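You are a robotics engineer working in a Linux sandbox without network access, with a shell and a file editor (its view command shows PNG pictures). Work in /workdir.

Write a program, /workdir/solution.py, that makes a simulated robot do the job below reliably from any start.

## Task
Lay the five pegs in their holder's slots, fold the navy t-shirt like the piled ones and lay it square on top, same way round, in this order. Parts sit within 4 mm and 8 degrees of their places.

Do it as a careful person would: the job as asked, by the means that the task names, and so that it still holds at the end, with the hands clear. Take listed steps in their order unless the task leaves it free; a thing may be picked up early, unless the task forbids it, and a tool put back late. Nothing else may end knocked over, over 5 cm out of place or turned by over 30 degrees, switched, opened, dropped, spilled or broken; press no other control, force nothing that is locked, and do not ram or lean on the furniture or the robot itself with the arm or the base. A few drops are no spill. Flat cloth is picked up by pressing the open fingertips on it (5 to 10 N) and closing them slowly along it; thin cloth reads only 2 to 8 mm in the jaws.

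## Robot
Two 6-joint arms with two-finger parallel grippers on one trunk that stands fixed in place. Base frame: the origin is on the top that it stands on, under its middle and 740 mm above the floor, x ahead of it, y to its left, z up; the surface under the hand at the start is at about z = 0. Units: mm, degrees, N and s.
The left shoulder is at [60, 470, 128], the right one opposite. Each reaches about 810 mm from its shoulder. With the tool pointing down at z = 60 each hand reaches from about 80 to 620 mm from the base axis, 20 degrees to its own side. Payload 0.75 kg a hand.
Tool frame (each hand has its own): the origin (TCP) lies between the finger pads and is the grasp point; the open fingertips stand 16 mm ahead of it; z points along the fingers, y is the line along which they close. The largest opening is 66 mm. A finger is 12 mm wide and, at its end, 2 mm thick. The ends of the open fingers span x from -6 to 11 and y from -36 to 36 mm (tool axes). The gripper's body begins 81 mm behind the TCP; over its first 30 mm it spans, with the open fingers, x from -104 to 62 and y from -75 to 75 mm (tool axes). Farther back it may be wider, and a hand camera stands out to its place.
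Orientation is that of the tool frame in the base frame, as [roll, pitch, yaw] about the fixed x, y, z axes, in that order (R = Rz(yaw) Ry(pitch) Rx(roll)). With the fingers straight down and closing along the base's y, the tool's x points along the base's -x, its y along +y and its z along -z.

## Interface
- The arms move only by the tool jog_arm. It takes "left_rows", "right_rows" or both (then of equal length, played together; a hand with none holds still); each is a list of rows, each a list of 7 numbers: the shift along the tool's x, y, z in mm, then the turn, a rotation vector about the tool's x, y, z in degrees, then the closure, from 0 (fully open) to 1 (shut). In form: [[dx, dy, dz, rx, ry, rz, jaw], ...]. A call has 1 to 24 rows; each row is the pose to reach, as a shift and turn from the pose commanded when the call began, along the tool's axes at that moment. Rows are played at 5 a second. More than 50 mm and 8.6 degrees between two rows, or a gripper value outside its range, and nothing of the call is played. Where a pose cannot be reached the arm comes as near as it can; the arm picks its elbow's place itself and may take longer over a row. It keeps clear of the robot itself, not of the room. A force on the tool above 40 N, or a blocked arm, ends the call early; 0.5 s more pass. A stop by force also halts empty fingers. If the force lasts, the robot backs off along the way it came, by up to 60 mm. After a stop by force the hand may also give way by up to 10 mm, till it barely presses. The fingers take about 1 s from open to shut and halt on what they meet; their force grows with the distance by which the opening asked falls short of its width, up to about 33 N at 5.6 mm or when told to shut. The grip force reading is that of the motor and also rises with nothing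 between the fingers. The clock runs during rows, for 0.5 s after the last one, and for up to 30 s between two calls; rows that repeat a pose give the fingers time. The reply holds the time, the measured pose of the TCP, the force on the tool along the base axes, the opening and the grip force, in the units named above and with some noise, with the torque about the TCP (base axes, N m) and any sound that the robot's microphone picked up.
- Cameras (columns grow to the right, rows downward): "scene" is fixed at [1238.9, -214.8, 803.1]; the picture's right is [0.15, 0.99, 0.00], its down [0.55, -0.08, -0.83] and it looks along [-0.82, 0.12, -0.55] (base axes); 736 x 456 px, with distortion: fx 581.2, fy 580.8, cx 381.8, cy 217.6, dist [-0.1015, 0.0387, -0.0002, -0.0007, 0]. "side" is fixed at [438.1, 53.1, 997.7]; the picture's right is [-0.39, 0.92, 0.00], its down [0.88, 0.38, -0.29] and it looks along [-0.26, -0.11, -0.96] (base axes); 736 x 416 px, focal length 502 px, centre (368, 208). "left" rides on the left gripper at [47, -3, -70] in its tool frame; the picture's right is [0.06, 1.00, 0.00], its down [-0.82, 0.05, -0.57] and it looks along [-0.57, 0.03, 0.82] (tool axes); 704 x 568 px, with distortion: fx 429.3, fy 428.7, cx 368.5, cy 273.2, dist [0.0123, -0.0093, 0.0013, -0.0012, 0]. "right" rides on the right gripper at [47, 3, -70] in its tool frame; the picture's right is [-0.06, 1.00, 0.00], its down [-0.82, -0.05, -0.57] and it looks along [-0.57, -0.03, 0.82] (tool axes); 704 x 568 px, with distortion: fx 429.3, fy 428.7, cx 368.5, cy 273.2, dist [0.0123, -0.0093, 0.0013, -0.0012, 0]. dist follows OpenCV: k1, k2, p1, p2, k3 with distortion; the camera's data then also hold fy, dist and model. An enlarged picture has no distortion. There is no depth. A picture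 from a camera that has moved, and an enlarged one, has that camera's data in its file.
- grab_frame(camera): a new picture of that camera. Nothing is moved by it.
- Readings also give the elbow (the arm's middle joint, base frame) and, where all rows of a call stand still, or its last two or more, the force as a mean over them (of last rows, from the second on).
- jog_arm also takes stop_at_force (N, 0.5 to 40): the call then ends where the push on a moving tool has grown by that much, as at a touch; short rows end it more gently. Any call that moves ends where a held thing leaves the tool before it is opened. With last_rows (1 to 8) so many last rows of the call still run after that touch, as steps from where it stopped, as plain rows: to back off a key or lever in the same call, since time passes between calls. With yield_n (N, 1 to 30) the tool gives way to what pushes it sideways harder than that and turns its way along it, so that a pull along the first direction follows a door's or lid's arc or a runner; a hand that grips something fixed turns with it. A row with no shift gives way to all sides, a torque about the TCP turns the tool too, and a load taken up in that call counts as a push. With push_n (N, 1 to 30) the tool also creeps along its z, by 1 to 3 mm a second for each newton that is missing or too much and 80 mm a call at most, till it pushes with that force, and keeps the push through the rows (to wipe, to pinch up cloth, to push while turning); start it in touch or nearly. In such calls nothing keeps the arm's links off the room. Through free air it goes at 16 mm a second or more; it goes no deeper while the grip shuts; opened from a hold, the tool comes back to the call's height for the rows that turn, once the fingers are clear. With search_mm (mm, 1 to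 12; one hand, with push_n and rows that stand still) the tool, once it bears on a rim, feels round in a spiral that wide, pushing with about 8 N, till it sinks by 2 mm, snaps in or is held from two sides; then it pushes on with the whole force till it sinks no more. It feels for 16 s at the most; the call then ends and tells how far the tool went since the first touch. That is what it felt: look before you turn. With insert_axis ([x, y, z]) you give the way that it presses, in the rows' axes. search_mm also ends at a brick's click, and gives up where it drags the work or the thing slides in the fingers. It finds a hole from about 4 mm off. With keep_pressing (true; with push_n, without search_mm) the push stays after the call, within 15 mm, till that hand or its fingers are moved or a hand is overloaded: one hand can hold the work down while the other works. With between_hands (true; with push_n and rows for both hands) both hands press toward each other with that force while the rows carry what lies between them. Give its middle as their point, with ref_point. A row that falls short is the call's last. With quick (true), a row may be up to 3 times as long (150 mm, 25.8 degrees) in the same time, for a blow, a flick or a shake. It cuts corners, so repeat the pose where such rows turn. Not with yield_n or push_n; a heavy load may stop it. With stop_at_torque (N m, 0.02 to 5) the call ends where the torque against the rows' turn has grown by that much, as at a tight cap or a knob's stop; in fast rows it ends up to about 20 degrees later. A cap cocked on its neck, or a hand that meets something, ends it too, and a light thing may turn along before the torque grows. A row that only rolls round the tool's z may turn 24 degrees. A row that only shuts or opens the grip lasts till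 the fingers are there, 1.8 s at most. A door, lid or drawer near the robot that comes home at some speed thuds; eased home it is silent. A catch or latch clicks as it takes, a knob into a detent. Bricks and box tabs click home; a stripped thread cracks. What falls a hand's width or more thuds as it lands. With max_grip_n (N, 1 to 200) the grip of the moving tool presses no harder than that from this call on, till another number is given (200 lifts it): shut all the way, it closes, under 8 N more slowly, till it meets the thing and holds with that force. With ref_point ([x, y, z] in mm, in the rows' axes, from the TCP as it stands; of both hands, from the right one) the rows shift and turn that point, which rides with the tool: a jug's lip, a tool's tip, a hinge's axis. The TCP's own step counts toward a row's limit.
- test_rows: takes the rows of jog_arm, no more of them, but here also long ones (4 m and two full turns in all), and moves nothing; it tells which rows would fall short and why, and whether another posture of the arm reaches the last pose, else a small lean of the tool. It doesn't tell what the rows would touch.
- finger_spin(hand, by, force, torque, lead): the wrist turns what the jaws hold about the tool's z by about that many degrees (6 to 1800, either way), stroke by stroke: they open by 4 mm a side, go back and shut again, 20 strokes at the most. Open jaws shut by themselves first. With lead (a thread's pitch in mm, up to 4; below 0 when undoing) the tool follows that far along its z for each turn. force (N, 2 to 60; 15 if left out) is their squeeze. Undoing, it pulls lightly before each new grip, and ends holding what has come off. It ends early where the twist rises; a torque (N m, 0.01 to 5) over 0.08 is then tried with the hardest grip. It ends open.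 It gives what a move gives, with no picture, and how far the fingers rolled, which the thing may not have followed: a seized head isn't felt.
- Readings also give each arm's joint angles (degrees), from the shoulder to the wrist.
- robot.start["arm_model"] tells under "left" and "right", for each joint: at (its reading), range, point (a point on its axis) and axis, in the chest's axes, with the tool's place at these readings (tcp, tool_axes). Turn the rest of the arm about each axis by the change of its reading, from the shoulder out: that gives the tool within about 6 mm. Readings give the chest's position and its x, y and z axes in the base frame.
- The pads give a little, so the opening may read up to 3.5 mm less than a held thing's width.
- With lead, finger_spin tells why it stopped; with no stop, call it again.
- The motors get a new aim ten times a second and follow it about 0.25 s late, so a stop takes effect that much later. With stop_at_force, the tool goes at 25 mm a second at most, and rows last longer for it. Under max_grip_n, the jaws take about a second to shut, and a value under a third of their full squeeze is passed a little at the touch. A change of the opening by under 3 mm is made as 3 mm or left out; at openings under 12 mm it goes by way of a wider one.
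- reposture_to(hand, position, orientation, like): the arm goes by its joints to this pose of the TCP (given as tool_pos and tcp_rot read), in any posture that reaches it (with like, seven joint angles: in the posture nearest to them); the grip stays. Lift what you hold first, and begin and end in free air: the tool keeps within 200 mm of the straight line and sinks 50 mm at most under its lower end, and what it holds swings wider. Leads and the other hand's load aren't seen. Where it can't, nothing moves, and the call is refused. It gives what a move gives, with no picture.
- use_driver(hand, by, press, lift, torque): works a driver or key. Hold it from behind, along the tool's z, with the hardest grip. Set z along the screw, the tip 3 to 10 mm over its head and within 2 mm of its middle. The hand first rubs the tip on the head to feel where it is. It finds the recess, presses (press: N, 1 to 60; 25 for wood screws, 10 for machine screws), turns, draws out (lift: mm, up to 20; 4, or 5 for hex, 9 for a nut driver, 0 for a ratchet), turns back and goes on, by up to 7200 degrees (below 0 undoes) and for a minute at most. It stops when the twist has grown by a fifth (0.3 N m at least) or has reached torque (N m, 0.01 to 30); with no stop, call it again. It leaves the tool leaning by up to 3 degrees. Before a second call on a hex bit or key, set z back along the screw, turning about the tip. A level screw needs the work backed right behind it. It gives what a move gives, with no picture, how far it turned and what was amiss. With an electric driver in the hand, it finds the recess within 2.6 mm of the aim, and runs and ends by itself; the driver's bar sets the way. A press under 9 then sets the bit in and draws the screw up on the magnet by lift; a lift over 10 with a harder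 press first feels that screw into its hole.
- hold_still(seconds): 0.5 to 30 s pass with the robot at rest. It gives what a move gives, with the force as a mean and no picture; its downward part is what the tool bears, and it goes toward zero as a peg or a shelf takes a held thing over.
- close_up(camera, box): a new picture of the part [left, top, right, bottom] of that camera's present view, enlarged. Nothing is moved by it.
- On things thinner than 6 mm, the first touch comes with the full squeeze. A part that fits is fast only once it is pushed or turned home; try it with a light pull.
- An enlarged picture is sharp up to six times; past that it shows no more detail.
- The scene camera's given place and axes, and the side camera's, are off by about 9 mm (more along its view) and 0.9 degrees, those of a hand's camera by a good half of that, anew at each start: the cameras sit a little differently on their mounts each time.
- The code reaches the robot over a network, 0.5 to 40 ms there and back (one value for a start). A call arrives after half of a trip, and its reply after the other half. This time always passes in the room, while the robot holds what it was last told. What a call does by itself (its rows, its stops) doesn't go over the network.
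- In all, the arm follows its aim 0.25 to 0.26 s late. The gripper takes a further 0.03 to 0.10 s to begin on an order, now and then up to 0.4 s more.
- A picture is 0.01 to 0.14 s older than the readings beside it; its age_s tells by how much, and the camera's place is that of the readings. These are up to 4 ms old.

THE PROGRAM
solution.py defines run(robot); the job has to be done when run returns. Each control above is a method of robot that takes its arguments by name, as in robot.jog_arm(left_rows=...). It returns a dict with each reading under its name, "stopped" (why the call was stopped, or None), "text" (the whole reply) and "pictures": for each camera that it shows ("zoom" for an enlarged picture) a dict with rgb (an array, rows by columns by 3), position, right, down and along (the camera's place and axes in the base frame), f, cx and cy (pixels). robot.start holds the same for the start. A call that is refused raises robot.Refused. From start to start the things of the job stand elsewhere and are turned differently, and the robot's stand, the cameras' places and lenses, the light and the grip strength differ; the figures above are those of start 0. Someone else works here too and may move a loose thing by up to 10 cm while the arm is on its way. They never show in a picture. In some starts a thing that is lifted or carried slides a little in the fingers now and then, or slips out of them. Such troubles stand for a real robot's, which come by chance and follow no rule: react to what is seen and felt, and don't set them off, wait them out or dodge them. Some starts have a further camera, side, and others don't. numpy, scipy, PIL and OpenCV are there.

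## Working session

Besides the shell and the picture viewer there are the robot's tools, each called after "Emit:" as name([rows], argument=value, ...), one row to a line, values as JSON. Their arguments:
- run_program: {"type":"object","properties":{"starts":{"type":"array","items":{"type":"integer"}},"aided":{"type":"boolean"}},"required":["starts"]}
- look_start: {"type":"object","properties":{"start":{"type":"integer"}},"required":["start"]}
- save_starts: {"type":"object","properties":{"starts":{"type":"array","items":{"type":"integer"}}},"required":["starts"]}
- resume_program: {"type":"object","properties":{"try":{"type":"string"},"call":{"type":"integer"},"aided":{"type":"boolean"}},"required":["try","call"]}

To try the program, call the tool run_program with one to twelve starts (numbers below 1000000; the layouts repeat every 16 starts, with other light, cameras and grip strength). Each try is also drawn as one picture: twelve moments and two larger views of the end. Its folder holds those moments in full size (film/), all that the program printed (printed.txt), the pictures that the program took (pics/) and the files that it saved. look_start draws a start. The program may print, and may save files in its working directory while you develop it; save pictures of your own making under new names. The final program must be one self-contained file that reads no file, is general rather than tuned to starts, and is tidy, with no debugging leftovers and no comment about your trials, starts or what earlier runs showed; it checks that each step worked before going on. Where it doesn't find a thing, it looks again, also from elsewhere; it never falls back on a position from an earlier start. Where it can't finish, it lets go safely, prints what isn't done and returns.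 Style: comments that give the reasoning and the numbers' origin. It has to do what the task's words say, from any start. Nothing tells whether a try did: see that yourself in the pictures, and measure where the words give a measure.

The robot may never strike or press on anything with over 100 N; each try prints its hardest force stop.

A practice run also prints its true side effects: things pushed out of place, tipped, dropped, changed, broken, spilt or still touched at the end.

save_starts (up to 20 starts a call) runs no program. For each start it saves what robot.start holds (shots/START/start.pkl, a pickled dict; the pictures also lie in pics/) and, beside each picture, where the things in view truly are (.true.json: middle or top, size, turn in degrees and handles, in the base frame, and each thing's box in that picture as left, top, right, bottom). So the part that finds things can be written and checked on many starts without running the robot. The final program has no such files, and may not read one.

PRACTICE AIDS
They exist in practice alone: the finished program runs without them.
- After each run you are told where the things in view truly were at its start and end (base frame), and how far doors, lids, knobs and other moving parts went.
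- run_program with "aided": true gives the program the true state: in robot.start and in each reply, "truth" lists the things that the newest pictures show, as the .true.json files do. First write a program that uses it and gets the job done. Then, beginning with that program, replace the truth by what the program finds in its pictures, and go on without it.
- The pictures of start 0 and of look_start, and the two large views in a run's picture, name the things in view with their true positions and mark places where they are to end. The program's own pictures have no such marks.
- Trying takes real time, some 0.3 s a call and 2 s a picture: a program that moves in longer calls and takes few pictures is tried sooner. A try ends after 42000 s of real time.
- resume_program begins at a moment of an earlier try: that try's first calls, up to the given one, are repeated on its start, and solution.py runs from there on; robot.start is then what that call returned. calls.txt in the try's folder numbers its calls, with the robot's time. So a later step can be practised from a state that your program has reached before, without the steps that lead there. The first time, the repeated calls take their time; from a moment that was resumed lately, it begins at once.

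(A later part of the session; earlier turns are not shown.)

```bash
cd /workdir && cat src/80_shirt.py
```

```text
# --------------------------------------------------------------------- shirt

def cloth_grip(arm, place, yaw, opening, lean=24, z=0.0):
    """The step for a pinch. Leaning fingers raise a thicker ridge than upright ones."""
    for angle in sorted(range(-20, 52, 2), key=lambda angle: abs(angle - lean)):
        if all(arm.reaches(tool_pose(at_height(place, z + above), yaw, angle * toward(yaw)))
               for above in (-8, 40)):
            return step(at_height(place, z), yaw, angle * toward(yaw), opening)
    raise Setback(f"the {arm.name} hand cannot reach the shirt")


def arch(start, end, height, z_end, legs=6):
    """Steps along a half ellipse between two places, which turns a flap of cloth over."""
    turns = np.linspace(0, np.pi, legs + 1)[1:]
    return [step(at_height(start[:2] + (end[:2] - start[:2]) * (1 - np.cos(turn)) / 2,
                           max(height * np.sin(turn), z_end))) for turn in turns]


class ClothHands:
    """Pinching, carrying and letting go of cloth."""

    def __init__(self, cell):
        self.cell, self.hands, self.eyes = cell, cell.hands, cell.eyes

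    def look_from(self, steps, z=4.0):
        """A chart from these hands' cameras; the scene camera fills in what they miss."""
        self.hands.move({arm: [self.cell.rise_step(arm, 90), pose_step, step(rows=2)]
                         for arm, pose_step in steps.items()}, stride=46)
        return Chart([self.eyes.look(name) for name in [arm.name for arm in steps] + ["scene"]], z)

    def survey_step(self, arm):
        return step((335, arm.side * 225, 360), -90 * arm.side, (0, 0), FULL_OPENING)

    def survey(self, z=4.0):
        """The middle of the table, each side edge of the shirt from the hand that faces it."""
        return self.look_from({arm: self.survey_step(arm) for arm in self.hands.both}, z)

    def pinch(self, grips, least=1.5):
        """Press the open fingertips on the cloth and close them; True once all hold some.

        One layer reads 2 mm in the jaws, and less than that slips out.
        """
        high = 60
        for _ in range(3):
            def above(height):
                return {arm: dict(grip, tip=grip["tip"] + (0, 0, height))
                        for arm, grip in grips.items()}
            self.hands.move({arm: [self.cell.rise_step(arm, high), above(high)[arm], above(16)[arm]]
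                             for arm in grips}, stride=46)
            self.hands.move({arm: [pose_step] for arm, pose_step in above(7).items()})
            # Closing by 10 mm a row is slow enough to gather the cloth.
            rows = np.ceil((max(grip["opening"] for grip in grips.values()) - 16) / 10.5)
            self.hands.press({arm: [step(rows=2), step(opening=16, rows=rows), step(opening=0)]
                              for arm in grips}, 7)
            if any(arm.aim["opening"] > 1 for arm in grips):  # the call was cut short
                self.hands.move({arm: [step(opening=0, rows=2)] for arm in grips})
            log("  pinch", [(arm.name, arm.width, arm.tip, arm.tip[:2] - grip["tip"][:2], round(norm(grip["lean"]))) for arm, grip in grips.items()])  #dev
            grips = {arm: dict(grip, opening=min(grip["opening"] + 6, 60))
                     for arm, grip in grips.items() if arm.width < least}
            if not grips:
                return True
            self.hands.move({arm: [step(arm.aim["tip"] + (0, 0, 6), opening=grip["opening"], rows=3)]
                             for arm, grip in grips.items()})
            high = 30
        return False

    def take_corners(self, corners):
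        """Pinch corners, given for each hand as (rough place, its heading, the hand's yaw).

        Returns how far from its corner each hand holds the cloth.
        """
        bites = {}
        for _ in range(5):
            chart = self.look_from({arm: self.over_corner(arm, place, yaw)
                                    for arm, (place, _, yaw) in corners.items()})
            grips = {}
            for arm, (place, way, yaw) in corners.items():
                found = utmost(chart.cloth(), way)
                log("  corner", arm.name, place, found, truth_shirt())  #dev
                if norm(found - place) < 60:  # or else it is looked at again from nearer
                    grips[arm] = cloth_grip(arm, *chart.grip_near(found, yaw, 46), 46)
                corners[arm] = (found, way, yaw)
            if len(grips) == len(corners):
                self.pinch(grips)
                bites.update({arm: norm(arm.tip[:2] - corners.pop(arm)[0])
                              for arm in grips if self.holds(arm)})
            if not corners:
                return bites
        raise Setback("a corner of the shirt cannot be picked up")

    def over_corner(self, arm, place, yaw):
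        target = place + 25 * toward(yaw)
        for distance in (170, 230, 300):
            pose_step = vantage(arm, target, distance, wrap(yaw - arm.bearing(target)))
            if pose_step:
                return pose_step
        return step(at_height(place, 170), yaw, (0, 0), FULL_OPENING)

    def holds(self, arm):
        return arm.aim["opening"] < 1 and arm.width > 0.6

    def carry(self, paths, stride=40.0):
        """Move with the cloth, and make sure that it comes along."""
        if not (self.hands.move(paths, stride) and all(map(self.holds, paths))):
            raise Setback("the shirt slipped out of the fingers")

    def lay(self, paths, stride=40.0):
        """The same for a path that ends on the table, where a slip does no harm."""
        if not self.hands.move(paths, stride) and any(
                norm(arm.tip - path[-1]["tip"]) > 60 for arm, path in paths.items()):
            raise Setback("the shirt slipped out of the fingers")

    def release(self, *arms, sweep=(0, 0, 0)):
        """Open the fingers, brush the pinched ridge over by sweep, and rise."""
        self.hands.move({arm: [step(opening=30 if any(sweep) else 44, rows=3),
                               step(arm.aim["tip"] + sweep, rows=3 if any(sweep) else 1),
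                               step(arm.aim["tip"] + sweep + (0, 0, 70))] for arm in arms})

    def abreast(self, pose, span, *legs):
        """Paths for both hands, facing each other across a pose's x axis.

        Each leg is (x, z) in that pose, and how far the fingers lean toward each other.
        """
        return {arm: [step(carry(pose, (x, arm.side * span / 2, z)), yaw_of(pose) - 90 * arm.side,
                           -arm.side * lean * pose[:2, 1]) for x, z, lean in legs]
                for arm in self.hands.both}


class ShirtJob:
    """Spreads the shirt face down midway between the arms, folds it and stacks it.

    Cloth keeps its shape only between two hands, and the pile lies where only the left
    one reaches. So the pile is slid nearer for the stacking, and slid back afterwards.
    """

    HEM_X = 95.0  # the hem then clears the pole's foot, and the collar is still on the table
    HALF_WIDTH, LENGTH = 104.0, 238.0  # of a piled shirt
    CLEAR = 297.0  # a sleeve reaches 260 mm from the middle

    def __init__(self, cell, holder_pose):
        self.cell, self.hands, self.cloth = cell, cell.hands, ClothHands(cell)
        self.left, self.right = cell.left, cell.right
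        self.chart = self.cloth.survey()
        table = self.chart.table()
        self.front = Chart.PLACES[table & (np.abs(Chart.PLACES[..., 1]) < 100)][:, 0].max()
        table |= (Chart.PLACES[..., 0] < self.front) & (Chart.PLACES[..., 1] > 0)
        self.pile = Pile(cell, table)
        self.holder = None if holder_pose is None else Holder(cell, table, holder_pose)
        self.frame = None  # of the spread shirt, as for SHIRT_OUTLINE

    def make_room(self):
        if self.holder:
            self.cell.rest(self.left)
            self.holder.slide(lambda corners: corners.imag.max(-1) + self.CLEAR, self.chart.shirt)
        self.pile.locate()
        self.cell.rest(self.left)

    # ---- spreading

    def spread(self, way):
        """Lay the shirt flat, beginning with the corner that lies farthest along a heading."""
        bites = self.cloth.take_corners({self.right: (utmost(self.chart.cloth(), way), way, way + 180)})
        free, laid = self.left, False
        for _ in range(7):
            if laid:  # the corner that lies farthest out is the other sleeve, or else the hem's
                place, way, yaw = (460, 120), 35, -115
            else:
                self.trail(self.hands.other(free))
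                place, way, yaw = (330, 30), 90, -90
            side = free.side
            bites.update(self.cloth.take_corners(
                {free: (np.multiply(place, (1.0, side)), way * side, yaw * side)}))
            span = np.clip(528 - sum(bites.values()), 430, 485)  # 528 from cuff to cuff
            log("  span", span, bites.values())  #dev
            turn = self.hang_between(span)
            square = turn is not None and abs(turn) < 30
            # Only a shirt that was lifted from lying has its collar hang on the far side.
            if square and laid:
                self.lay_away(span)
                return self.draw_flat()
            laid = turn is not None
            self.lay_back(span + 25 * (laid and not square))
            if not square:  # the hand with the hem corner lets go, or the one with the older hold
                free = (self.left if turn < 0 else self.right) if laid else self.hands.other(free)
            self.cloth.release(free)
        raise Setback("the shirt's sleeves are not to be found")

    def trail(self, arm):
        """Hang the shirt from one hand and trail it down; its lowest corner ends up in front."""
        side = arm.side
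        # It hangs some 520 mm long. A slanting descent keeps its end from curling under.
        self.cloth.carry({arm: [self.cell.rise_step(arm, 120),
                                step((330, -60 * side, 350), -60 * side, (0, 0)),
                                step((330, -120 * side, 600)), step(rows=5),
                                step((330, -120 * side, 535)),
                                step((330, 290 * side, 330), lean=(0, -50 * side))]}, stride=46)

        def in_the_way(corners):
            return self.CLEAR - corners.imag.min(-1)
        if arm is self.right and in_the_way(self.pile.corners(*Slider.numbers(self.pile.pose))) > 12:
            self.pile.slide(in_the_way, Chart([self.cell.eyes.look("scene")]).shirt)

    def hang_between(self, span):
        """Stretch the shirt between the hands, and see from its outline how it hangs.

        Returns its turn: about 0 from both sleeves, -140 with a hem corner in the left
        hand, 140 with one in the right hand, and None if it is none of these.
        """
        x, z = 250, 420  # the hem hangs 370 mm below the sleeves
        paths = self.cloth.abreast(np.eye(4), span, (x + 40, z, 30), (x, z, 30))
        self.cloth.carry({arm: [step(arm.tip + (0, 0, 40)), *path, step(rows=5)]
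                          for arm, path in paths.items()}, stride=46)
        upright = Chart([self.cell.eyes.look("scene")], 0, frame((x, 0, 0), (0, -90, 0)))
        edge = upright.edge(upright.shirt, upright.known)
        edge = edge[edge[:, 0] < z - 110]  # higher up, what lies above the hands folds over
        if len(edge) < 40:
            return None
        pose, misses = fit_outline(edge, SHIRT_OUTLINE, [
            flat((z, 0), turn) @ flat(origin, 0)
            for turn, origin in ((0, (125, 0)), (-140, (294, -45)), (140, (294, 45)))])
        log("HANG", round(yaw_of(pose)), np.minimum(misses, 40).mean().round(1), len(edge), truth_shirt())  #dev
        return yaw_of(pose) if np.minimum(misses, 40).mean() < 10 else None

    def lay_back(self, span):
        """Lay the hanging shirt toward the robot."""
        paths = self.cloth.abreast(np.eye(4), span, (480, 400, 40), (480, 380, 40), (170, 50, 30))
        paths[self.left][1]["rows"] = 4
        self.cloth.carry(paths, stride=43)

    def lay_away(self, span):
        """Lay it away from the robot, hem first. The collar falls over the table's edge."""
        end = min(self.front + 30, 640)
        self.cloth.lay(self.cloth.abreast(np.eye(4), span, (200, 385, 30), (250, 340, 30),
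                                          (end, 190, 30), (end, 130, 30), (end - 5, 25, 30)))
        self.cloth.release(*self.hands.both)

    def draw_flat(self):
        """Draw the shirt by its hem toward the robot, which pulls the collar up flat."""
        self.cloth.take_corners({arm: (np.array([260.0, 165 * arm.side]), 135 * arm.side,
                                       -90 * arm.side) for arm in self.hands.both})
        start, end = (self.left.tip[0] + self.right.tip[0]) / 2, self.HEM_X + 32
        span = norm(self.left.tip - self.right.tip) + 6
        self.cloth.lay(self.cloth.abreast(np.eye(4), span, (start - 8, 70, 24),
                                          ((start + end) / 2 + 10, 130, 24), (end + 3, 60, 24),
                                          (end, 12, 24)), stride=30)
        self.cloth.release(*self.hands.both)
        self.frame = flat((self.HEM_X + 473, 0), 0)
        self.check(SHIRT_OUTLINE, 4, 20, "the shirt does not lie flat")

    def check(self, outline, z, tolerance, complaint):
        """Find the shirt's frame anew; nine tenths of its edge have to fit this outline."""
        self.chart = self.cloth.survey(z)
        edge = self.chart.edge(self.chart.shirt, self.chart.known)
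        if len(edge) < 80:
            raise Setback("the shirt is not to be seen")
        self.frame, misses = fit_outline(edge, outline, [self.frame])
        log("CHECK", self.frame[:2, 3], round(yaw_of(self.frame), 1), np.percentile(misses, [50, 80, 90, 100]), truth_shirt())  #dev
        if np.percentile(misses, 90) > tolerance:
            raise Setback(complaint)

    # ---- folding; places are in the shirt's frame

    def border(self, place, way):
        """Where the cloth ends, going from a place along a heading."""
        places = within(self.frame @ flat(place, way), self.chart.cloth())
        along = places[np.abs(places[:, 1]) < 4, 0]
        return place + along.max(initial=0) * toward(way)

    def neck(self):
        return within(self.frame, self.chart.cloth())[:, 0].max()

    def take(self, places, yaws, opening, lean=24, z=0.0, least=1.5):
        """Pinch at each hand's place. Returns the places at which they have the cloth."""
        grips = {arm: cloth_grip(arm, placed(self.frame, place), yaw_of(self.frame) + yaw,
                                 opening, lean, z) for (arm, place), yaw in zip(places.items(), yaws)}
        if not self.cloth.pinch(grips, least):
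            raise Setback("the shirt's edge cannot be picked up")
        return {arm: within(self.frame, arm.tip) for arm in places}

    def turn_in(self, arm, edge, yaw, bite, x_end, height, z_end, sweep):
        """Turn a side edge over, so that the fold runs at a piled shirt's half width.

        One finger comes down 9 mm outside the edge and the other bite inside it.
        The leaning fingertips slide some 6 mm forward as they press.
        """
        side = arm.side
        self.take({arm: edge - (0, side * (bite - 9) / 2) - 6 * toward(yaw)}, [yaw], bite + 9,
                  least=0.8)
        end = placed(self.frame, (x_end, side * (2 * self.HALF_WIDTH + bite) - edge[1]))
        self.cloth.lay({arm: arch(arm.tip, end, height, z_end)}, stride=28)
        self.cloth.release(arm, sweep=-side * sweep * self.frame[:3, 1])
        self.hands.go(arm, self.cloth.survey_step(arm), stride=46)

    def fold_sides(self):
        """The sleeves go first, since a hem corner that is turned in drags its sleeve along."""
        for arm, z_end, sweep in ((self.right, 14, 40), (self.left, 24, 0)):
            cuff = self.border(np.array([-158.0, 0]), 90 * arm.side)
            log("  cuff", cuff)  #dev
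            self.turn_in(arm, cuff, 0, 32, -160, 95, z_end, sweep)
        self.chart = self.cloth.survey()
        places = within(self.frame, self.chart.cloth())
        corners = {arm: utmost(places, 125 * arm.side) for arm in self.hands.both}
        hem = self.border(np.array([-400.0, 0]), 180)[0]
        middle = np.mean(list(corners.values()), axis=0) * (0, 1)
        log("  hem corners", corners.values(), hem, truth_shirt())  #dev
        self.frame = self.frame @ flat(middle, 0)
        for arm, corner in corners.items():
            self.turn_in(arm, corner - middle + (10, 0), 180, 26, hem + 25, 65, 14, 36)
        strip = mirrored([(-12, 20), (0, 56), (-30, self.HALF_WIDTH), (-473, self.HALF_WIDTH)])
        self.check(strip, 9, 22, "the shirt's sides are not folded straight")

    def end_grips(self, x, inset):
        """Places on both side edges, inset from the end that lies toward the robot from x."""
        ends = {arm: self.border(np.array([x, 70.0 * arm.side]), 180) for arm in self.hands.both}
        return {arm: self.border(end + (25, 0), 90 * arm.side) - (25 - inset, 4 * arm.side)
                for arm, end in ends.items()}

    def fold_in_half(self):
        """Lay the hem over onto the collar, taut between the hands."""
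        fold = self.neck() - self.LENGTH - 8  # the bend takes up 8 mm
        held = self.take(self.end_grips(-400, 20), (-90, 90), 44, lean=32)
        log("  held", held.values(), fold)  #dev
        # The cloth is mirrored from the inner finger, which came down 22 mm farther in.
        self.cloth.lay({arm: arch(arm.tip, placed(self.frame, (2 * fold - x - 22, y + 7 * arm.side)),
                                  150, 26, 8) for arm, (x, y) in held.items()}, stride=35)
        self.cloth.release(*self.hands.both, sweep=35 * self.frame[:3, 0])
        self.check(self.packet, 14, 22, "the shirt is not folded square")

    @property
    def packet(self):
        return mirrored([(-8, 20), (0, 56), (-20, self.HALF_WIDTH), (-self.LENGTH, self.HALF_WIDTH)])

    # ---- stacking

    def out_of_reach(self, corners):
        """By how much a pile with these corners misses a place where both hands can work."""
        near, far = corners[..., 2], corners[..., 3]
        misses = (abs(far - number(self.right.shoulder)) - 735,  # the right arm's reach, leaning
                  175 - near.real,  # room for the right hand beside the pole
                  3 * (np.abs(np.angle(far - near, deg=True) + 8) - 15))
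        return sum(np.maximum(miss, 0) for miss in misses)

    def fetch_pile(self):
        self.cell.rest(self.right)
        if self.pile.slide(self.out_of_reach, self.chart.shirt) > 40:
            raise Setback("the pile cannot be brought within reach of both hands")
        self.check(self.packet, 14, 22, "the shirt is not folded square")

    def stack(self):
        """Lift the packet by its fold and lay it collar first on the pile, which turns it over."""
        grips, neck = self.end_grips(-150, 14), self.neck()
        held = self.take(grips, (-90, 90), 52, lean=20, z=3, least=3)
        middle, span = np.mean(list(held.values()), axis=0), norm(self.left.tip - self.right.tip) + 6
        length = neck - np.mean([x for x, _ in grips.values()]) + 14
        log("  held", held.values(), length, span)  #dev
        # Going toward the collar as it rises peels the packet off the table.
        lift = self.cloth.abreast(self.frame @ flat(middle, 0), span, (25, 90, 20), (90, 200, 20),
                                  (110, 280, 20), (60, 320, 20))
        # The fold ends 38 mm beyond the fingers; the collar touches with the hands at this height.
        end, touch = length / 2 - 38, Pile.TOP + length - 35
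        onto = self.pile.pose @ flat((0, middle[1]), 0)
        hang = self.cloth.abreast(onto, span, (-length / 2 - 18, touch + 65, 20))
        self.cloth.carry({arm: [*lift[arm], *hang[arm], step(rows=3)] for arm in held}, stride=35)
        dev_snap("scene")  #dev
        self.cloth.lay(self.cloth.abreast(onto, span, (-length / 2 - 16, touch + 27, 20),
                                          (-length / 2 + 24, touch, 20), (end - 62, 125, 20),
                                          (end - 17, 75, 20), (end, 56, 20)), stride=28)
        self.cloth.release(*self.hands.both)
        self.pile.covered = True
        self.cell.rest(self.right)
        laid_on = self.pile.pose
        self.pile.locate()
        places = within(laid_on, Chart([self.pile.view], Pile.TOP + 12).cloth())
        log("STACK", places.min(0), places.max(0), truth_shirt(), truth_of(self.pile))  #dev

    def tidy(self):
        """Slide back what was slid aside. Returns the names of what is not back."""
        missing = []
        for slider in filter(None, (self.pile, self.holder)):
            self.cell.rest(self.hands.other(slider.arm))
            if not slider.slide_home():
                missing.append(slider.NAME)
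        return missing
```

```bash
cd /workdir && cat src/10_geometry.py src/20_arm.py
```

```text
"""Lay five pegs in their holder, fold the navy t-shirt and lay it on the pile.

Lengths are in mm and angles in degrees, in the base frame unless said otherwise.
A pose is a 4 x 4 matrix. The table top is z = 0.
"""
import itertools
from functools import cached_property

import cv2
import numpy as np
from scipy.ndimage import map_coordinates
from scipy.optimize import least_squares
from scipy.spatial.transform import Rotation


class Setback(Exception):
    """A step did not work out. The caller looks again and starts the step anew."""


# ------------------------------------------------------------------ geometry

def frame(position=(0, 0, 0), turn=(0, 0, 0)):
    """The pose with this origin and this rotation vector."""
    pose = np.eye(4)
    pose[:3, :3] = cv2.Rodrigues(np.radians(np.asarray(turn, float)))[0]
    pose[:3, 3] = position
    return pose


def flat(place, yaw, z=0.0):
    """The pose of a thing that lies level."""
    return frame((place[0], place[1], z), (0, 0, yaw))


def nudged(pose, change):
    """The pose shifted and turned along its own axes (three numbers each)."""
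    return pose @ frame(change[:3], change[3:6])


def inverse(pose):
    return np.linalg.inv(pose)


def carry(pose, points):
    """Points given in a pose's own axes, as seen from outside it."""
    return np.asarray(points, float) @ pose[:3, :3].T + pose[:3, 3]


def turn_of(pose):
    return np.degrees(cv2.Rodrigues(np.ascontiguousarray(pose[:3, :3]))[0].ravel())


def norm(vector):
    return float(np.linalg.norm(vector))


def heading(vector):
    return float(np.degrees(np.arctan2(vector[1], vector[0])))


def toward(angle):
    """The level unit vector with this heading."""
    return np.array([np.cos(np.radians(angle)), np.sin(np.radians(angle))])


def yaw_of(pose):
    return heading(pose[:2, 0])


def wrap(angle, period=360):
    return (angle + period / 2) % period - period / 2


def at_height(places, z):
    """Places on the table (the last axis holds x and y) raised to a height."""
    places = np.asarray(places, float)[..., :2]
    return np.concatenate([places, np.full(places.shape[:-1] + (1,), float(z))], -1)


def within(pose, places):
    """Places on the table in the own axes of a level pose."""
    return carry(inverse(pose), at_height(places, 0))[..., :2]


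def placed(pose, places):
    """Places given in the own axes of a level pose, on the table."""
    return carry(pose, at_height(places, 0))[..., :2]


# ---------------------------------------------------------------------- arms

# From robot.start["arm_model"]: with all joints at zero an arm stands straight up.
SHOULDERS = {"left": np.array([60.0, 470, 128]), "right": np.array([60.0, -470, 128])}
UPPER_ARM, FOREARM, HAND = 305.9, 300.0, 199.7
JOINT_AXES = np.eye(3)[[2, 1, 1, 2, 1, 2]]
LINKS = (0, 0, UPPER_ARM, FOREARM, 0, 0)
# The joints' ranges less some 5 degrees; the elbow stays 18 degrees short of straight.
JOINT_LOW = np.array([-170, -85, 18, -170, -100, -170])
JOINT_HIGH = np.array([170, 77, 160, 170, 121, 170])
# Rough masses (kg) and their centres on the upper arm, the forearm and the hand.
MASSES = ((1, 0.8, (0, 0, 153)), (2, 0.8, (0, 0, 150)), (5, 0.9, (-15, 0, 70)))
# The soft joints rest this far below their command per N m of that weight,
# and friction keeps them this far behind it (degrees, from command less reading).
DROOP = np.array([0, 0.12, 0.16, 0.5, 0.5, 0])
FRICTION = np.array([0.3, 0.55, 0.6, 0.22, 0.24, 0.33])

TIP = np.array([3.3, 0, 16])  # between the fingertips, in the tool frame
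FULL_OPENING = 66.0
FINGERS_DOWN = frame(turn=(0, 180, 0))


def joint_frames(joints):
    """Each joint's pose about the shoulder."""
    steps = (frame((0, 0, link), axis * angle)
             for link, axis, angle in zip(LINKS, JOINT_AXES, joints))
    return list(itertools.accumulate(steps, np.matmul))


def weight_torques(joints):
    """What the arm's own weight puts on each joint, in N m."""
    frames = np.array(joint_frames(joints))
    axes = np.einsum("jab,jb->ja", frames[:, :3, :3], JOINT_AXES)
    torques = np.zeros(6)
    for link, mass, centre in MASSES:
        lever = carry(frames[link], centre) - frames[:, :3, 3]
        moment = 9.8e-3 * mass * (lever[:, 0] * axes[:, 1] - lever[:, 1] * axes[:, 0])
        torques[:link + 1] += moment[:link + 1]
    return torques


def tool_pose(tip, yaw, lean):
    """Fingers down with the camera behind them as seen along yaw, then leaned.

    lean is a level vector: the way the fingers point, as long as the angle.
    """
    return (frame(tip, (lean[1], -lean[0], 0)) @ frame(turn=(0, 0, yaw))
            @ FINGERS_DOWN @ frame(-TIP))


class Arm:
    """One arm: its kinematics, the errors of its readings and where it was sent."""

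    # The errors of the readings, with their likely sizes: the joints' zeros, the
    # joints' give per N m, the place of the shoulder, and the camera's mount.
    ERROR_SIZES = np.array([1.5, 1.5, 1.5, 3, 3, 3] + [0.001, 0.15, 0.2, 1, 1.5, 0.001]
                           + [3, 3, 1.5] + [5, 5, 5, 0.4, 0.4, 0.4])

    def __init__(self, name, start):
        self.name = name
        self.side = 1 if name == "left" else -1
        self.shoulder = SHOULDERS[name]
        self.errors = np.zeros(len(self.ERROR_SIZES))
        self.joints = np.zeros(6)
        # What is added to the joints' commands: always, and in the way that each is going.
        self.trim, self.friction, self.going = np.zeros(6), FRICTION.copy(), np.zeros(6)
        self.take(start)
        self.mount = inverse(self.read) @ picture_pose(start["pictures"][name])
        self.command = self.read
        self.aim = dict(tip=self.tip, yaw=0.0, lean=np.zeros(2), opening=FULL_OPENING)

    def take(self, reply):
        """Keep this arm's readings from a reply."""
        self.read = frame(reply[self.name + "_tool_pos"])
        self.read[:3, :3] = Rotation.from_euler(
            "xyz", reply[self.name + "_tcp_rot"], degrees=True).as_matrix()
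        self.joints = self.joints_for(self.read)
        self.width = reply[self.name + "_grip_width"]
        self.force = np.array(reply[self.name + "_ft_force"], float)

    def forward(self, joints):
        return frame(self.shoulder) @ joint_frames(joints)[-1] @ frame((0, 0, HAND))

    def joints_for(self, pose):
        """Inverse kinematics, elbow up. Beyond its reach the elbow comes out straight."""
        wrist = pose[:3, 3] - HAND * pose[:3, 2] - self.shoulder
        cosine = (wrist @ wrist - UPPER_ARM ** 2 - FOREARM ** 2) / (2 * UPPER_ARM * FOREARM)
        elbow = np.degrees(np.arccos(np.clip(cosine, -1, 1)))
        waist = heading(wrist)
        pitch = (heading((wrist[2], norm(wrist[:2])))
                 - heading(FOREARM * toward(elbow) + (UPPER_ARM, 0)))
        rest = inverse(frame(turn=(0, 0, waist)) @ frame(turn=(0, pitch + elbow, 0))) @ pose
        twist, bend = heading(rest[:2, 2]), np.degrees(np.arccos(np.clip(rest[2, 2], -1, 1)))
        roll = heading((-rest[2, 0], rest[2, 1]))
        if abs(twist) > 120:  # the same pose with the wrist bent upward
            twist, bend, roll = wrap(twist + 180), -bend, wrap(roll + 180)
        return np.array([waist, pitch, elbow, twist, bend, roll])

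    def true_pose(self, joints, torques, errors):
        """Where the tool really is at these readings."""
        return frame(errors[12:15]) @ self.forward(joints + errors[:6] + errors[6:12] * torques)

    def readings_for(self, pose):
        """The readings at which the tool really has this pose."""
        joints = self.joints_for(frame(-self.errors[12:15]) @ pose)
        return joints - self.errors[:6] - self.errors[6:12] * weight_torques(joints)

    @property
    def pose(self):
        return self.true_pose(self.joints, weight_torques(self.joints), self.errors)

    @property
    def tip(self):
        return carry(self.pose, TIP)

    def bearing(self, place):
        return heading(np.asarray(place)[:2] - self.shoulder[:2])

    def reaches(self, pose):
        joints = self.joints_for(pose)
        read = joints - self.errors[:6]
        return joints[2] > JOINT_LOW[2] and all((JOINT_LOW - 3 < read) & (read < JOINT_HIGH))

    def lean_needed(self, tip, yaw, lean=(0, 0)):
        """The lean, with as much added away from the shoulder as the reach asks for."""
        outward = toward(self.bearing(tip))
        for extra in range(125):
            leaned = np.asarray(lean, float) + extra * outward
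            joints = self.joints_for(tool_pose(tip, yaw, leaned))
            if (joints[2] > JOINT_LOW[2] and joints[1] < JOINT_HIGH[1]
                    and joints[4] - self.errors[4] < JOINT_HIGH[4]):
                return leaned
        raise Setback(f"the {self.name} hand cannot reach {np.round(tip)}")

    def pose_for(self, aim):
        return tool_pose(aim["tip"], aim["yaw"],
                         self.lean_needed(aim["tip"], aim["yaw"], aim["lean"]))

    def commands_for(self, aims):
        """Poses to command so that the tool follows the aims despite droop and friction."""
        before, poses = self.joints, []
        for aim in aims:
            joints = self.readings_for(self.pose_for(aim))
            self.going = np.tanh(wrap(joints - before) / 0.15)
            poses.append(self.forward(joints + self.friction * self.going + self.trim
                                      - DROOP * weight_torques(joints)))
            before = joints
        return poses

    def miss(self):
        """How far the readings put the fingertips from their aim."""
        return self.tip - self.aim["tip"]


def step(tip=None, yaw=None, lean=None, opening=None, rows=None):
    """One leg of a hand's path. What is left out stays; rows makes the leg last longer."""
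    given = dict(tip=tip, yaw=yaw, lean=lean, opening=opening, rows=rows)
    return {key: np.asarray(value, float) for key, value in given.items() if value is not None}


def step_to(tool):
    """The step that gives the tool this pose."""
    tilt = np.degrees(np.arccos(np.clip(-tool[2, 2], -1, 1)))
    lean = tilt * toward(heading(tool[:2, 2]))
    upright = frame(turn=(-lean[1], lean[0], 0)) @ tool
    return step(carry(tool, TIP), yaw_of(upright) + 180, lean)


class Hands:
    """Moves one arm or both along paths of the fingertips."""

    # jog_arm allows 24 rows, and 50 mm and 8.6 degrees from one row to the next.
    ROWS, SHIFT, TURN = 24, 49.0, 8.4

    def __init__(self, robot):
        self.robot = robot
        self.left, self.right = Arm("left", robot.start), Arm("right", robot.start)
        self.both = (self.left, self.right)

    def take(self, reply):
        for arm in self.both:
            arm.take(reply)
        self.clock = reply["clock"]  #dev

    def other(self, arm):
        return self.right if arm is self.left else self.left

    def anchor(self, arm):
        """Rows count from a command that no reading tells; reposture_to makes it known."""
        pose = arm.commands_for([arm.aim])[0]
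        angles = Rotation.from_matrix(pose[:3, :3]).as_euler("xyz", degrees=True)
        now = self.robot.hold_still(seconds=0.5)[arm.name + "_joint angles"]
        try:
            self.take(self.robot.reposture_to(hand=arm.name, position=pose[:3, 3].tolist(),
                                              orientation=angles.tolist(), like=list(now)))
            arm.command = pose
        except self.robot.Refused:
            log("anchor refused")  #dev
            pass

    def move(self, paths, stride=40.0, **options):
        """Play each arm's list of steps, leg by leg in time with the other's.

        stride is the fingertips' way per row, at five rows a second.
        Returns False if the robot ended the move early.
        """
        aims = self._sample(paths, stride)
        poses = {arm: arm.commands_for(aims[arm]) for arm in paths}
        rows = list(self._within_limits(aims, poses))
        for first in range(0, len(rows), self.ROWS):
            if not self._play(rows[first:first + self.ROWS], options):
                return False
        return True

    def go(self, arm, *steps, **options):
        return self.move({arm: steps}, **options)

    def press(self, paths, force):
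        """Play the steps while the tools push along themselves with this force."""
        self.move(paths, push_n=force)
        for arm in paths:  # the robot has moved its command by itself, to near the reading
            arm.command = arm.forward(arm.joints)
            arm.aim = dict(arm.aim, tip=arm.tip)

    def settle(self, arm, tolerance, tries=4, axes=None):
        """Work off what friction and droop have left. Only for a tool in free air.

        With axes the tolerance holds along them, and three times as much otherwise.
        """
        for _ in range(tries):
            miss = arm.miss()
            if max(norm(miss) / 3, norm(miss if axes is None else axes @ miss)) < tolerance:
                break
            left_over = wrap(arm.readings_for(arm.pose_for(arm.aim)) - arm.joints)
            arm.trim = np.clip(arm.trim + 0.3 * left_over, -1.2, 1.2)
            arm.friction = np.clip(arm.friction + 0.3 * left_over * arm.going, 0, 2 * FRICTION)
            self.go(arm, step())

    def _sample(self, paths, stride):
        aims = {arm: [arm.aim] for arm in paths}
        for legs in itertools.zip_longest(*paths.values(), fillvalue={}):
            ends, count = {}, 1
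            for arm, leg in zip(paths, legs):
                start = aims[arm][-1]
                end = ends[arm] = {key: leg.get(key, start[key]) for key in start}
                # The wrist rolls half a turn to either side of the arm's own bearing.
                bearing = arm.bearing(end["tip"])
                end["yaw"] = bearing + wrap(end["yaw"] - bearing)
                swing = np.hypot(end["yaw"] - start["yaw"], norm(end["lean"] - start["lean"]))
                count = max(count, norm(end["tip"] - start["tip"]) / stride, swing / 7.2,
                            leg.get("rows", 1))
            count = int(np.ceil(count))
            for arm, end in ends.items():
                start = aims[arm][-1]
                aims[arm] += [{key: start[key] + (end[key] - start[key]) * row / count
                               for key in start} for row in range(1, count + 1)]
        return {arm: path[1:] for arm, path in aims.items()}

    def _within_limits(self, aims, poses):
        """Yield rows as {arm: (pose, aim)}, split where one would be too long."""
        last = {arm: arm.command for arm in aims}
        for row in range(len(next(iter(aims.values())))):
            changes = {}
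            for arm in aims:
                change = inverse(last[arm]) @ poses[arm][row]
                changes[arm] = np.r_[change[:3, 3], turn_of(change)]
            parts = 1 + int(max(max(norm(change[:3]) / self.SHIFT, norm(change[3:]) / self.TURN)
                                for change in changes.values()))
            for part in range(1, parts + 1):
                yield {arm: (nudged(last[arm], changes[arm] * part / parts), aims[arm][row])
                       for arm in aims}
            last = {arm: poses[arm][row] for arm in aims}

    def _play(self, rows, options):
        arguments = {}
        for arm in rows[0]:
            changes = [(inverse(arm.command) @ row[arm][0], row[arm][1]) for row in rows]
            arguments[arm.name + "_rows"] = [
                [*change[:3, 3].tolist(), *turn_of(change).tolist(),
                 float(np.clip(1 - aim["opening"] / FULL_OPENING, 0, 1))]
                for change, aim in changes]
        reply = self.robot.jog_arm(**arguments, **options)
        self.take(reply)
        for arm in rows[0]:
            arm.command, arm.aim = rows[-1][arm]
            log_move(arm, reply, len(rows))  #dev
            # After a stop or a shortfall the robot counts on from where the tool is.
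            if reply["stopped"] or f"{arm.name} hand out of reach" in reply["text"]:
                arm.command = arm.forward(arm.joints)
            if reply["stopped"]:
                nearest = min((row[arm][1] for row in rows),
                              key=lambda aim: norm(aim["tip"] - arm.tip))
                arm.aim = dict(nearest, tip=arm.tip)
        return not reply["stopped"]
```

```bash
cd /workdir && cat src/60_cloth_sight.py src/90_run.py src/dev.py exp/f2.py exp/r.py tools/t_slide.py tools/build.py
```

```text
# ------------------------------------------------------------- finding cloth

def mirrored(half):
    """The polygon that is symmetric about its x axis and has this half."""
    return np.array(half + [(x, -y) for x, y in reversed(half)], float)


# Both as measured in the hand camera. The flat shirt's origin is midway between the corners
# of its neck, with the hem toward -x; the pile's is its middle, with the collar toward -x.
SHIRT_OUTLINE = mirrored([(-12, 20), (0, 56), (-53, 143), (-115, 260), (-201, 212), (-200, 175),
                          (-473, 170)])
PILE_OUTLINE = mirrored([(112, 94), (0, 102), (-88, 103), (-113, 92)])


def off_outline(places, corners):
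    """How far each place lies from the nearest side of a polygon."""
    sides = np.roll(corners, -1, axis=0) - corners
    offsets = places[:, None] - corners
    along = np.clip((offsets * sides).sum(-1) / (sides ** 2).sum(-1), 0, 1)
    return np.linalg.norm(offsets - along[..., None] * sides, axis=-1).min(1)


def fit_outline(edge, corners, guesses):
    """The level pose that lays a polygon on the edge points, and how far off each of them is."""
    def misses(place):
        return off_outline(within(flat(place, place[2]), edge), corners)
    fits = [least_squares(misses, [*guess[:2, 3], yaw_of(guess)], loss="soft_l1", f_scale=3,
                          x_scale=(1, 1, 0.4), max_nfev=40) for guess in guesses]
    best = min(fits, key=lambda fit: fit.cost)
    return flat(best.x, best.x[2]), best.fun


def utmost(places, way):
    """The middle of those places that lie farthest along a heading."""
    along = places @ toward(way)
    return places[along > along.max() - 4].mean(0)


def solid(mask, radius=2):
    """The mask without specks and thin streaks."""
    return cv2.morphologyEx(mask.astype(np.uint8), cv2.MORPH_OPEN, disc(radius)) > 0


def largest_part(mask):
    count, labels, stats, _ = cv2.connectedComponentsWithStats(solid(mask).astype(np.uint8))
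    return labels == (1 + stats[1:, cv2.CC_STAT_AREA].argmax() if count > 1 else -1)


class Chart:
    """The level z of a plane (the table's unless given), each cell from its best view.

    The best view is the one that looks at the cell most squarely and from nearest.
    """

    CELL = 2.0
    PLACES = np.stack(np.meshgrid(np.arange(30, 680, CELL), np.arange(-640, 820, CELL),
                                  indexing="ij"), -1)

    def __init__(self, views, z=4.0, plane=np.eye(4)):
        points = carry(plane, at_height(self.PLACES, z))
        best, layers = np.zeros(points.shape[:2]), np.zeros(points.shape[:2] + (4,))
        for view in views:
            rays = points - view.pose[:3, 3]
            merit = ((rays @ plane[:3, 2]) ** 2 / np.linalg.norm(rays, axis=-1) ** 3
                     * (view.sample(view.clear, points) > 0.99))
            shown = np.dstack([view.navy, view.grey, view.wood, np.log(view.smooth[..., 2])])
            layers[merit > best] = view.sample(shown, points)[merit > best]
            best = np.maximum(best, merit)
        self.known = best > 0
        self.navy, self.grey, self.wood = np.moveaxis(layers[..., :3] > 0.5, -1, 0)
        self.shade = layers[..., 3]
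        # Deep folds are too dark for any colour, and would cut the shirt in parts.
        self.shirt = largest_part(self.navy | ~self.known & ~solid(~self.navy, 5))
        log_chart(self, views, points)  #dev

    @classmethod
    def values(cls, layer, places):
        """A layer's values at some places."""
        cells = (np.asarray(places, float) - cls.PLACES[0, 0]) / cls.CELL
        return map_coordinates(np.asarray(layer, float), np.moveaxis(cells, -1, 0), order=1,
                               mode="nearest")

    @classmethod
    def depth(cls, mask):
        """How far each cell lies inside a mask; below zero outside it."""
        inside, outside = (cv2.distanceTransform(part.astype(np.uint8), cv2.DIST_L2, 5)
                           for part in (mask, ~mask))
        return cls.CELL * np.clip(inside - outside, -1e3, 1e3)

    @classmethod
    def covered_by(cls, corners):
        """The mask of a polygon."""
        cells = np.round((corners - cls.PLACES[0, 0]) / cls.CELL).astype(np.int32)
        return cv2.fillPoly(np.zeros(cls.PLACES.shape[:2], np.uint8), [cells[:, ::-1]], 1) > 0

    def edge(self, mask, ground):
        """Places along the mask's outer edge where ground is seen beside it."""
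        contours, _ = cv2.findContours(mask.astype(np.uint8), cv2.RETR_EXTERNAL,
                                       cv2.CHAIN_APPROX_NONE)
        columns, rows = np.concatenate([np.zeros((0, 1, 2), int), *contours])[::2, 0].T
        seen = grown(ground & ~grown(mask, 1), 4)[rows, columns]
        return self.PLACES[rows[seen], columns[seen]]

    def table(self):
        """The mask of the table top, which is convex."""
        wood = self.PLACES[solid(self.wood, 5)].astype(np.float32)
        if len(wood) < 1000:
            raise Setback("the table is not to be seen")
        return self.covered_by(cv2.convexHull(wood)[:, 0])

    def cloth(self):
        """The places that the shirt covers."""
        if self.shirt.sum() < 100:
            raise Setback("the shirt is not to be seen")
        return self.PLACES[self.shirt]

    def grip_near(self, corner, yaw, opening):
        """The place and yaw nearest to a corner that have both fingertips on the cloth."""
        depth = self.depth(self.shirt | ~self.known)
        places = self.cloth()
        best = (np.inf, corner, yaw)
        for turn in range(-20, 21, 10):
            fingertips = placed(flat((0, 0), yaw + turn),
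                                list(itertools.product((-5, 5), (-opening / 2, opening / 2))))
            firm = self.values(depth, places[:, None] + fingertips).min(1) > 5
            costs = np.where(firm, np.linalg.norm(places - corner, axis=1) + abs(turn) / 10, np.inf)
            if costs.min() < best[0]:
                best = (costs.min(), places[costs.argmin()], yaw + turn)
        return best[1:]


def run(robot):
    cell = Cell(robot)
    dev_start(cell)  #dev
    cell.calibrate()
    pegs = PegJob(cell)
    done = pegs.run()
    cell.rest(*cell.hands.both)
    print("done", done)
    dev_save(cell, holder=pegs.holder)  #dev
# ---- development only
import time, pickle, builtins
np.set_printoptions(precision=1, suppress=True, linewidth=220)
LOG=open('log.txt','w',buffering=1); T0=time.time(); DEV={}
def log(*a): LOG.write(' '.join(map(str,a))+'\n')
def print(*a): builtins.print(*a); log('PRINT',*a)
def log_move(arm,reply,n):
    extra=[l for l in reply['text'].split('\n') if not l.startswith(('clock','left_','right_','chest','left joints','right joints'))]
    log(f"    t={reply['clock']} w={time.time()-T0:.0f} #{DEV.get('calls')} n={n} {arm.name[0]} tip={arm.tip} miss={arm.miss()} F={arm.force} w={arm.width}",*(['!!',reply['stopped'],extra] if reply['stopped'] or extra else []))
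class Spy:
    def __init__(s,robot): s._r=robot
    def __getattr__(s,k):
        v=getattr(s._r,k)
        if k in('start','Refused'): return v
        def call(**kw):
            r=v(**kw); DEV['calls']=DEV.get('calls',0)+1
            if r.get('truth'):
                for t in r['truth']:
                    if t['name']!='line peg': DEV[t['name']]=t
                DEV['truth']=r['truth']
            if k in('grab_frame','close_up'): log('    pic',DEV['calls'],kw['camera'])
            return r
        return call
def dev_start(cell):
    DEV["cell"]=cell
    cell.robot=cell.hands.robot=cell.eyes.robot=Spy(cell.robot); DEV['truth0']=DEV['truth']=cell.robot.start.get('truth') or []
    for t in DEV['truth']: DEV[t['name']]=t
def truth_near(pose):
    T=[t for t in DEV['truth'] if t['name']=='line peg']
    if T:
        t=min(T,key=lambda t:norm(pose[:2,3]-t['centre'][:2])); return 'err',pose[:2,3]-t['centre'][:2],round(wrap(yaw_of(pose)-t['yaw']),1)
def log_calibration(cell):
    for c in cell.eyes.cameras.values(): log('CAL',c.name,c.errors,c.wood.round(2).tolist(),c in cell.eyes.fingertips)
    for k,(kind,p) in enumerate(cell.eyes.landmarks):
        T=[t for t in DEV['truth0'] if t['name']==('line peg' if kind=='peg' else 'peg holder')]
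        t=min(T,key=lambda t:norm(p[:2]-t['centre'][:2])) if T else None
        log('CAL',kind,p,[sum(s[1]==k and s[0].camera is c for s in cell.eyes.sightings) for c in cell.eyes.cameras.values()],'err',t and p[:2]-t['centre'][:2])
def dev_save(cell,name='state',**more):
    pickle.dump(dict(arms={a.name:dict(errors=a.errors,trim=a.trim,friction=a.friction,command=a.command,aim=a.aim,mount=a.mount) for a in cell.hands.both},
        cams={n:dict(errors=c.errors,wood_samples=c.wood_samples,fingers=c.fingers) for n,c in cell.eyes.cameras.items()},more=more,calls=DEV.get('calls')),open(name+'.pkl','wb'))
    log('friction',(10*cell.right.friction),10*cell.right.trim); log('SAVED',name,'after call',DEV.get('calls'))

def truth_slots():
    H=DEV.get('peg holder')
    if not H: return ''
    h=flat(H['centre'],H['yaw'])
    return 'TRUE '+' '.join('%d,%d,z%d,t%d'%(*carry(inverse(h),t['centre']),t['tilt']) for t in DEV['truth'] if t['name']=='line peg' and np.all(np.abs(carry(inverse(h),t['centre'])[:2])<(55,95)))
def dev_load(cell,path):
    st=pickle.load(open(path,'rb'))
    for a in cell.hands.both:
        d=st['arms'][a.name]; a.errors[:]=d['errors']; a.trim=d['trim']; a.friction=d.get('friction',a.friction); a.command=d['command']; a.aim=d['aim']; a.mount=d['mount']
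    for n,c in cell.eyes.cameras.items():
        d=st['cams'][n]; c.errors[:]=d['errors']; c.wood_samples=d['wood_samples']; c.fingers=d['fingers']
    DEV['calls']=st['calls']
    return st['more']
def chart_picture(chart,views,z,box=None):
    pts=at_height(Chart.PLACES,z) if np.ndim(z)==0 else z; best=np.zeros(pts.shape[:2]); im=np.zeros(pts.shape,'f4')
    for v in views:
        r=pts-v.pose[:3,3]; m=r[...,2]**2/np.linalg.norm(r,axis=-1)**3*(v.sample(v.clear,pts)>.99); im[m>best]=v.sample(v.rgb[...,::-1],pts)[m>best]; best=np.maximum(best,m)
    im=(255*(im.clip(0,255)/255)**.6).astype('u1'); o=im.copy(); o[35::50]=255; o[:,20::50]=255; im=cv2.addWeighted(im,.8,o,.2,0)
    for p in chart.edge(chart.shirt,chart.known): im[int((p[0]-30)/2),int((p[1]+640)/2)]=(0,255,0)
    return im
def log_chart(chart,views,z):
    DEV['charts']=DEV.get('charts',0)+1
    cv2.imwrite(f"chart_{DEV.get('calls',0):03d}_{DEV['charts']:02d}.jpg",chart_picture(chart,views,z),[1,92])
def truth_of(slider):
    T=sorted([t for t in DEV['truth'] if t['name']==('piled t-shirt' if slider.NAME=='pile' else 'peg holder')],key=lambda t:-t['centre'][2])
    return 'TRUE '+' '.join('(%d,%d,%d)'%(*t['centre'][:2],t['yaw']-90*(slider.NAME=='pile')) for t in T) if T else ''
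def truth_shirt():
    t=DEV.get('navy t-shirt')
    return f"TRUE {np.array(t['own_corners']).astype(int).tolist()} {[int(v) for v in t['neck']]} {t['lies_open']} top {t['top_z']}" if t and 'own_corners' in t else ''
def dev_snap(*names):
    for n in names:
        try: DEV['cell'].robot.grab_frame(camera=n)
        except DEV['cell'].robot.Refused: pass
class Fake:
    def __init__(s,robot):
        s._r=robot; st=dict(robot.start)
        if len(st.get('pictures') or {})<3: st['pictures']=pickle.load(open('/workdir/shots/0/start.pkl','rb'))['pictures']
        s.start=st
    def __getattr__(s,k): return getattr(s._r,k)
def job_save(job,name):
    sl=lambda s:s and {k:v for k,v in s.__dict__.items() if k in('pose','home','room','covered')}
    dev_save(job.cell,name,job={k:v for k,v in job.__dict__.items() if k not in('cell','hands','cloth','left','right','pile','holder','chart')},pile=sl(job.pile),slider=sl(job.holder),chart={k:v for k,v in job.chart.__dict__.items()})
def job_load(robot,state):
    cell=Cell(Fake(robot)); dev_start(cell); m=dev_load(cell,f'/workdir/runs/{state}.pkl')
    if 'job' not in m: return ShirtJob(cell,m.get('holder'))
    job=ShirtJob.__new__(ShirtJob); job.__dict__.update(m['job'],cell=cell,hands=cell.hands,cloth=ClothHands(cell),left=cell.left,right=cell.right)
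    job.chart=Chart.__new__(Chart); job.chart.__dict__.update(m['chart']); T=np.ones(Chart.PLACES.shape[:2],bool)
    job.pile=Pile(cell,T); job.pile.__dict__.update(m['pile']); job.holder=Holder(cell,T,None); job.holder.__dict__.update(m['slider'])
    return job
def stages(job,first='spread'):
    S=[('room',job.make_room),('spread',lambda:job.spread(-90)),('sides',job.fold_sides),('half',job.fold_in_half),('fetch',job.fetch_pile),('stack',job.stack),('tidy',lambda:print('not back',job.tidy()))]
    for name,f in S[[n for n,_ in S].index(first):]:
        log('==== STAGE',name)
        try: f()
        except Setback as e:
            print('SETBACK',name,e); job_save(job,name+'_bad'); return
        job_save(job,name)
    job.cell.rest(*job.hands.both)
VAR=[0]
def press(self,paths,force):
    k=[1,2,3][VAR[0]%3]; VAR[0]+=1; t=self.clock
    arm=next(iter(paths)); down=(arm.command[:3,:3].T@[0,0,-1.]).tolist()
    def sync():
        for a in paths: a.command=a.forward(a.joints); a.aim=dict(a.aim,tip=a.tip)
    try:
        if k==1: self.move(paths,push_n=force,insert_axis=down); sync()
        if k==2: self.move({a:p[:-1] for a,p in paths.items()},push_n=force,insert_axis=down); sync()
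    except self.robot.Refused as e: log('REFUSED',e); k=3
    if k==3:
        base={a:a.aim['tip'] for a in paths}
        self.move({a:[step(base[a]-(0,0,16),rows=2),step(base[a]-(0,0,17))] for a in paths})
        self.move({a:[dict(p[1],tip=base[a]-(0,0,19)),dict(p[2],tip=base[a]-(0,0,18))] for a,p in paths.items()})
        for a in paths: a.aim=dict(a.aim,tip=a.tip)
    log('VARIANT',k,round(self.clock-t,1))
Hands.press=press
def run(robot):
    job=job_load(robot,'026_start0/s2'); job.frame=flat((568,84),0); job.check(SHIRT_OUTLINE,4,20,'not flat'); job.pile.locate(); job.cloth.survey(); stages(job,'sides')
exec(open('/workdir/tools/lib.py').read())
H={0:(325,-342,-177),1:(268,-224,96),2:(372,-128,-8),3:(198,-179,-139),4:(442,-390,133),5:(322,-246,167),6:(275,-200,-81),7:(289,-337,85),8:(375,-324,176),9:(435,-227,77),10:(342,-311,-73),11:(288,-412,-102),12:(286,-221,95),13:(410,-444,-91),14:(409,-296,41),15:(254,-193,97)}
P={0:(412,508,4),1:(389,606,-3),2:(303,590,16),3:(309,539,-7),4:(252,294,11),5:(352,448,6),6:(371,622,14),7:(378,543,-13),8:(345,525,-7),9:(358,594,0),10:(315,630,10),11:(330,600,30),12:(300,560,-18),13:(351,345,14),14:(305,545,21),15:(315,590,32)}
st=pickle.load(open('/workdir/shots/0/start.pkl','rb')); lay=pickle.load(open('/workdir/v/layouts.pkl','rb'))
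class C: hands=None; left=Arm('left',st); right=Arm('right',st)
table=Chart.covered_by(np.array([(0,-525),(560,-525),(560,900),(0,900.)])); packet=Chart.covered_by(np.array([(325,-105),(570,-105),(570,105),(325,105.)]))
def truth_of(s): return ''
def log(*a): pass
gain=float(sys.argv[1]); im=np.full((650,1460,3),255,'u1'); ims=[]
def draw(s,col): cv2.polylines(im,[(placed(s.pose,s.HALF*[(1,1),(-1,1),(-1,-1),(1,-1)])[:,::-1]+(640,-30)).astype('i4')],1,col,2)
def push(s,side,bend,length):
    L=length if length<200 else .6*length; s.pose=s.arc(side,bend*gain,L-4); out.append(f'[{side} {bend*length:.0f} {length}]'); draw(s,col)
Slider.push=push; Holder.locate=Pile.locate=lambda s:None
def near(pose): return max(0,norm(placed(pose,(80,-95))-C.right.shoulder[:2])-728)+3*max(0,abs(yaw_of(pose)+5)-17)+max(0,295-pose[0,3])
for k in range(16):
    im=np.full((650,1460,3),255,'u1'); im[cv2.resize(packet.astype('u1'),None,fx=2,fy=2)>0]=(200,150,150); im[530]=0; im[:,115]=0
    for m,r in FEET: cv2.circle(im,(int(m[1])+640,int(m[0])-30),r,(0,0,0),-1)
    t=time.time(); out=[]; h=Holder(C,table,flat(H[k],H[k][2])); draw(h,(0,0,0)); col=(0,0,255); out.append('%.0f'%h.slide(lambda p:max(0,h.outline(p)[:,1].max()+297),lay[k][2])); col=(0,160,0); out.append(h.slide_home()); out.append('|')
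    p=Pile(C,table); p.pose=flat(P[k],P[k][2]); draw(p,(0,0,0)); col=(255,0,0); out.append('%.0f'%p.slide(lambda q:max(0,297-p.outline(q)[:,1].min()),Chart.covered_by(np.array([(250,-300),(430,-300),(430,20),(250,20.)]))))
    col=(0,0,255); out.append('%.0f'%p.slide(near,packet)); out.append((p.pose[:2,3].round().tolist(),round(yaw_of(p.pose)))); col=(0,160,0); out.append(p.slide_home()); out.append((round(norm(p.pose[:2,3]-P[k][:2])),round(yaw_of(p.pose)-P[k][2])))
    print(k,*out,round(time.time()-t,1)); ims.append(im)
cv2.imwrite('/workdir/v/m.png',mont(ims,3,640,[str(s) for s in range(16)]))
#!/usr/bin/env python3
"""build.py [final | extra files...]: joins src/NN_*.py into solution.py"""
import sys, glob, re
parts=[open(f).read() for f in sorted(glob.glob('/workdir/src/[0-9]*.py'))]
if sys.argv[1:]==['final']:
    text=''.join(l for l in ''.join(parts).splitlines(True) if not l.rstrip().endswith('#dev'))
else:
    text=''.join(parts)+'\n\n'+open('/workdir/src/dev.py').read()+''.join(open(f).read() for f in sys.argv[1:])
compile(text,'solution.py','exec'); open('/workdir/solution.py','w').write(text); print(len(text.splitlines()),'lines')
```

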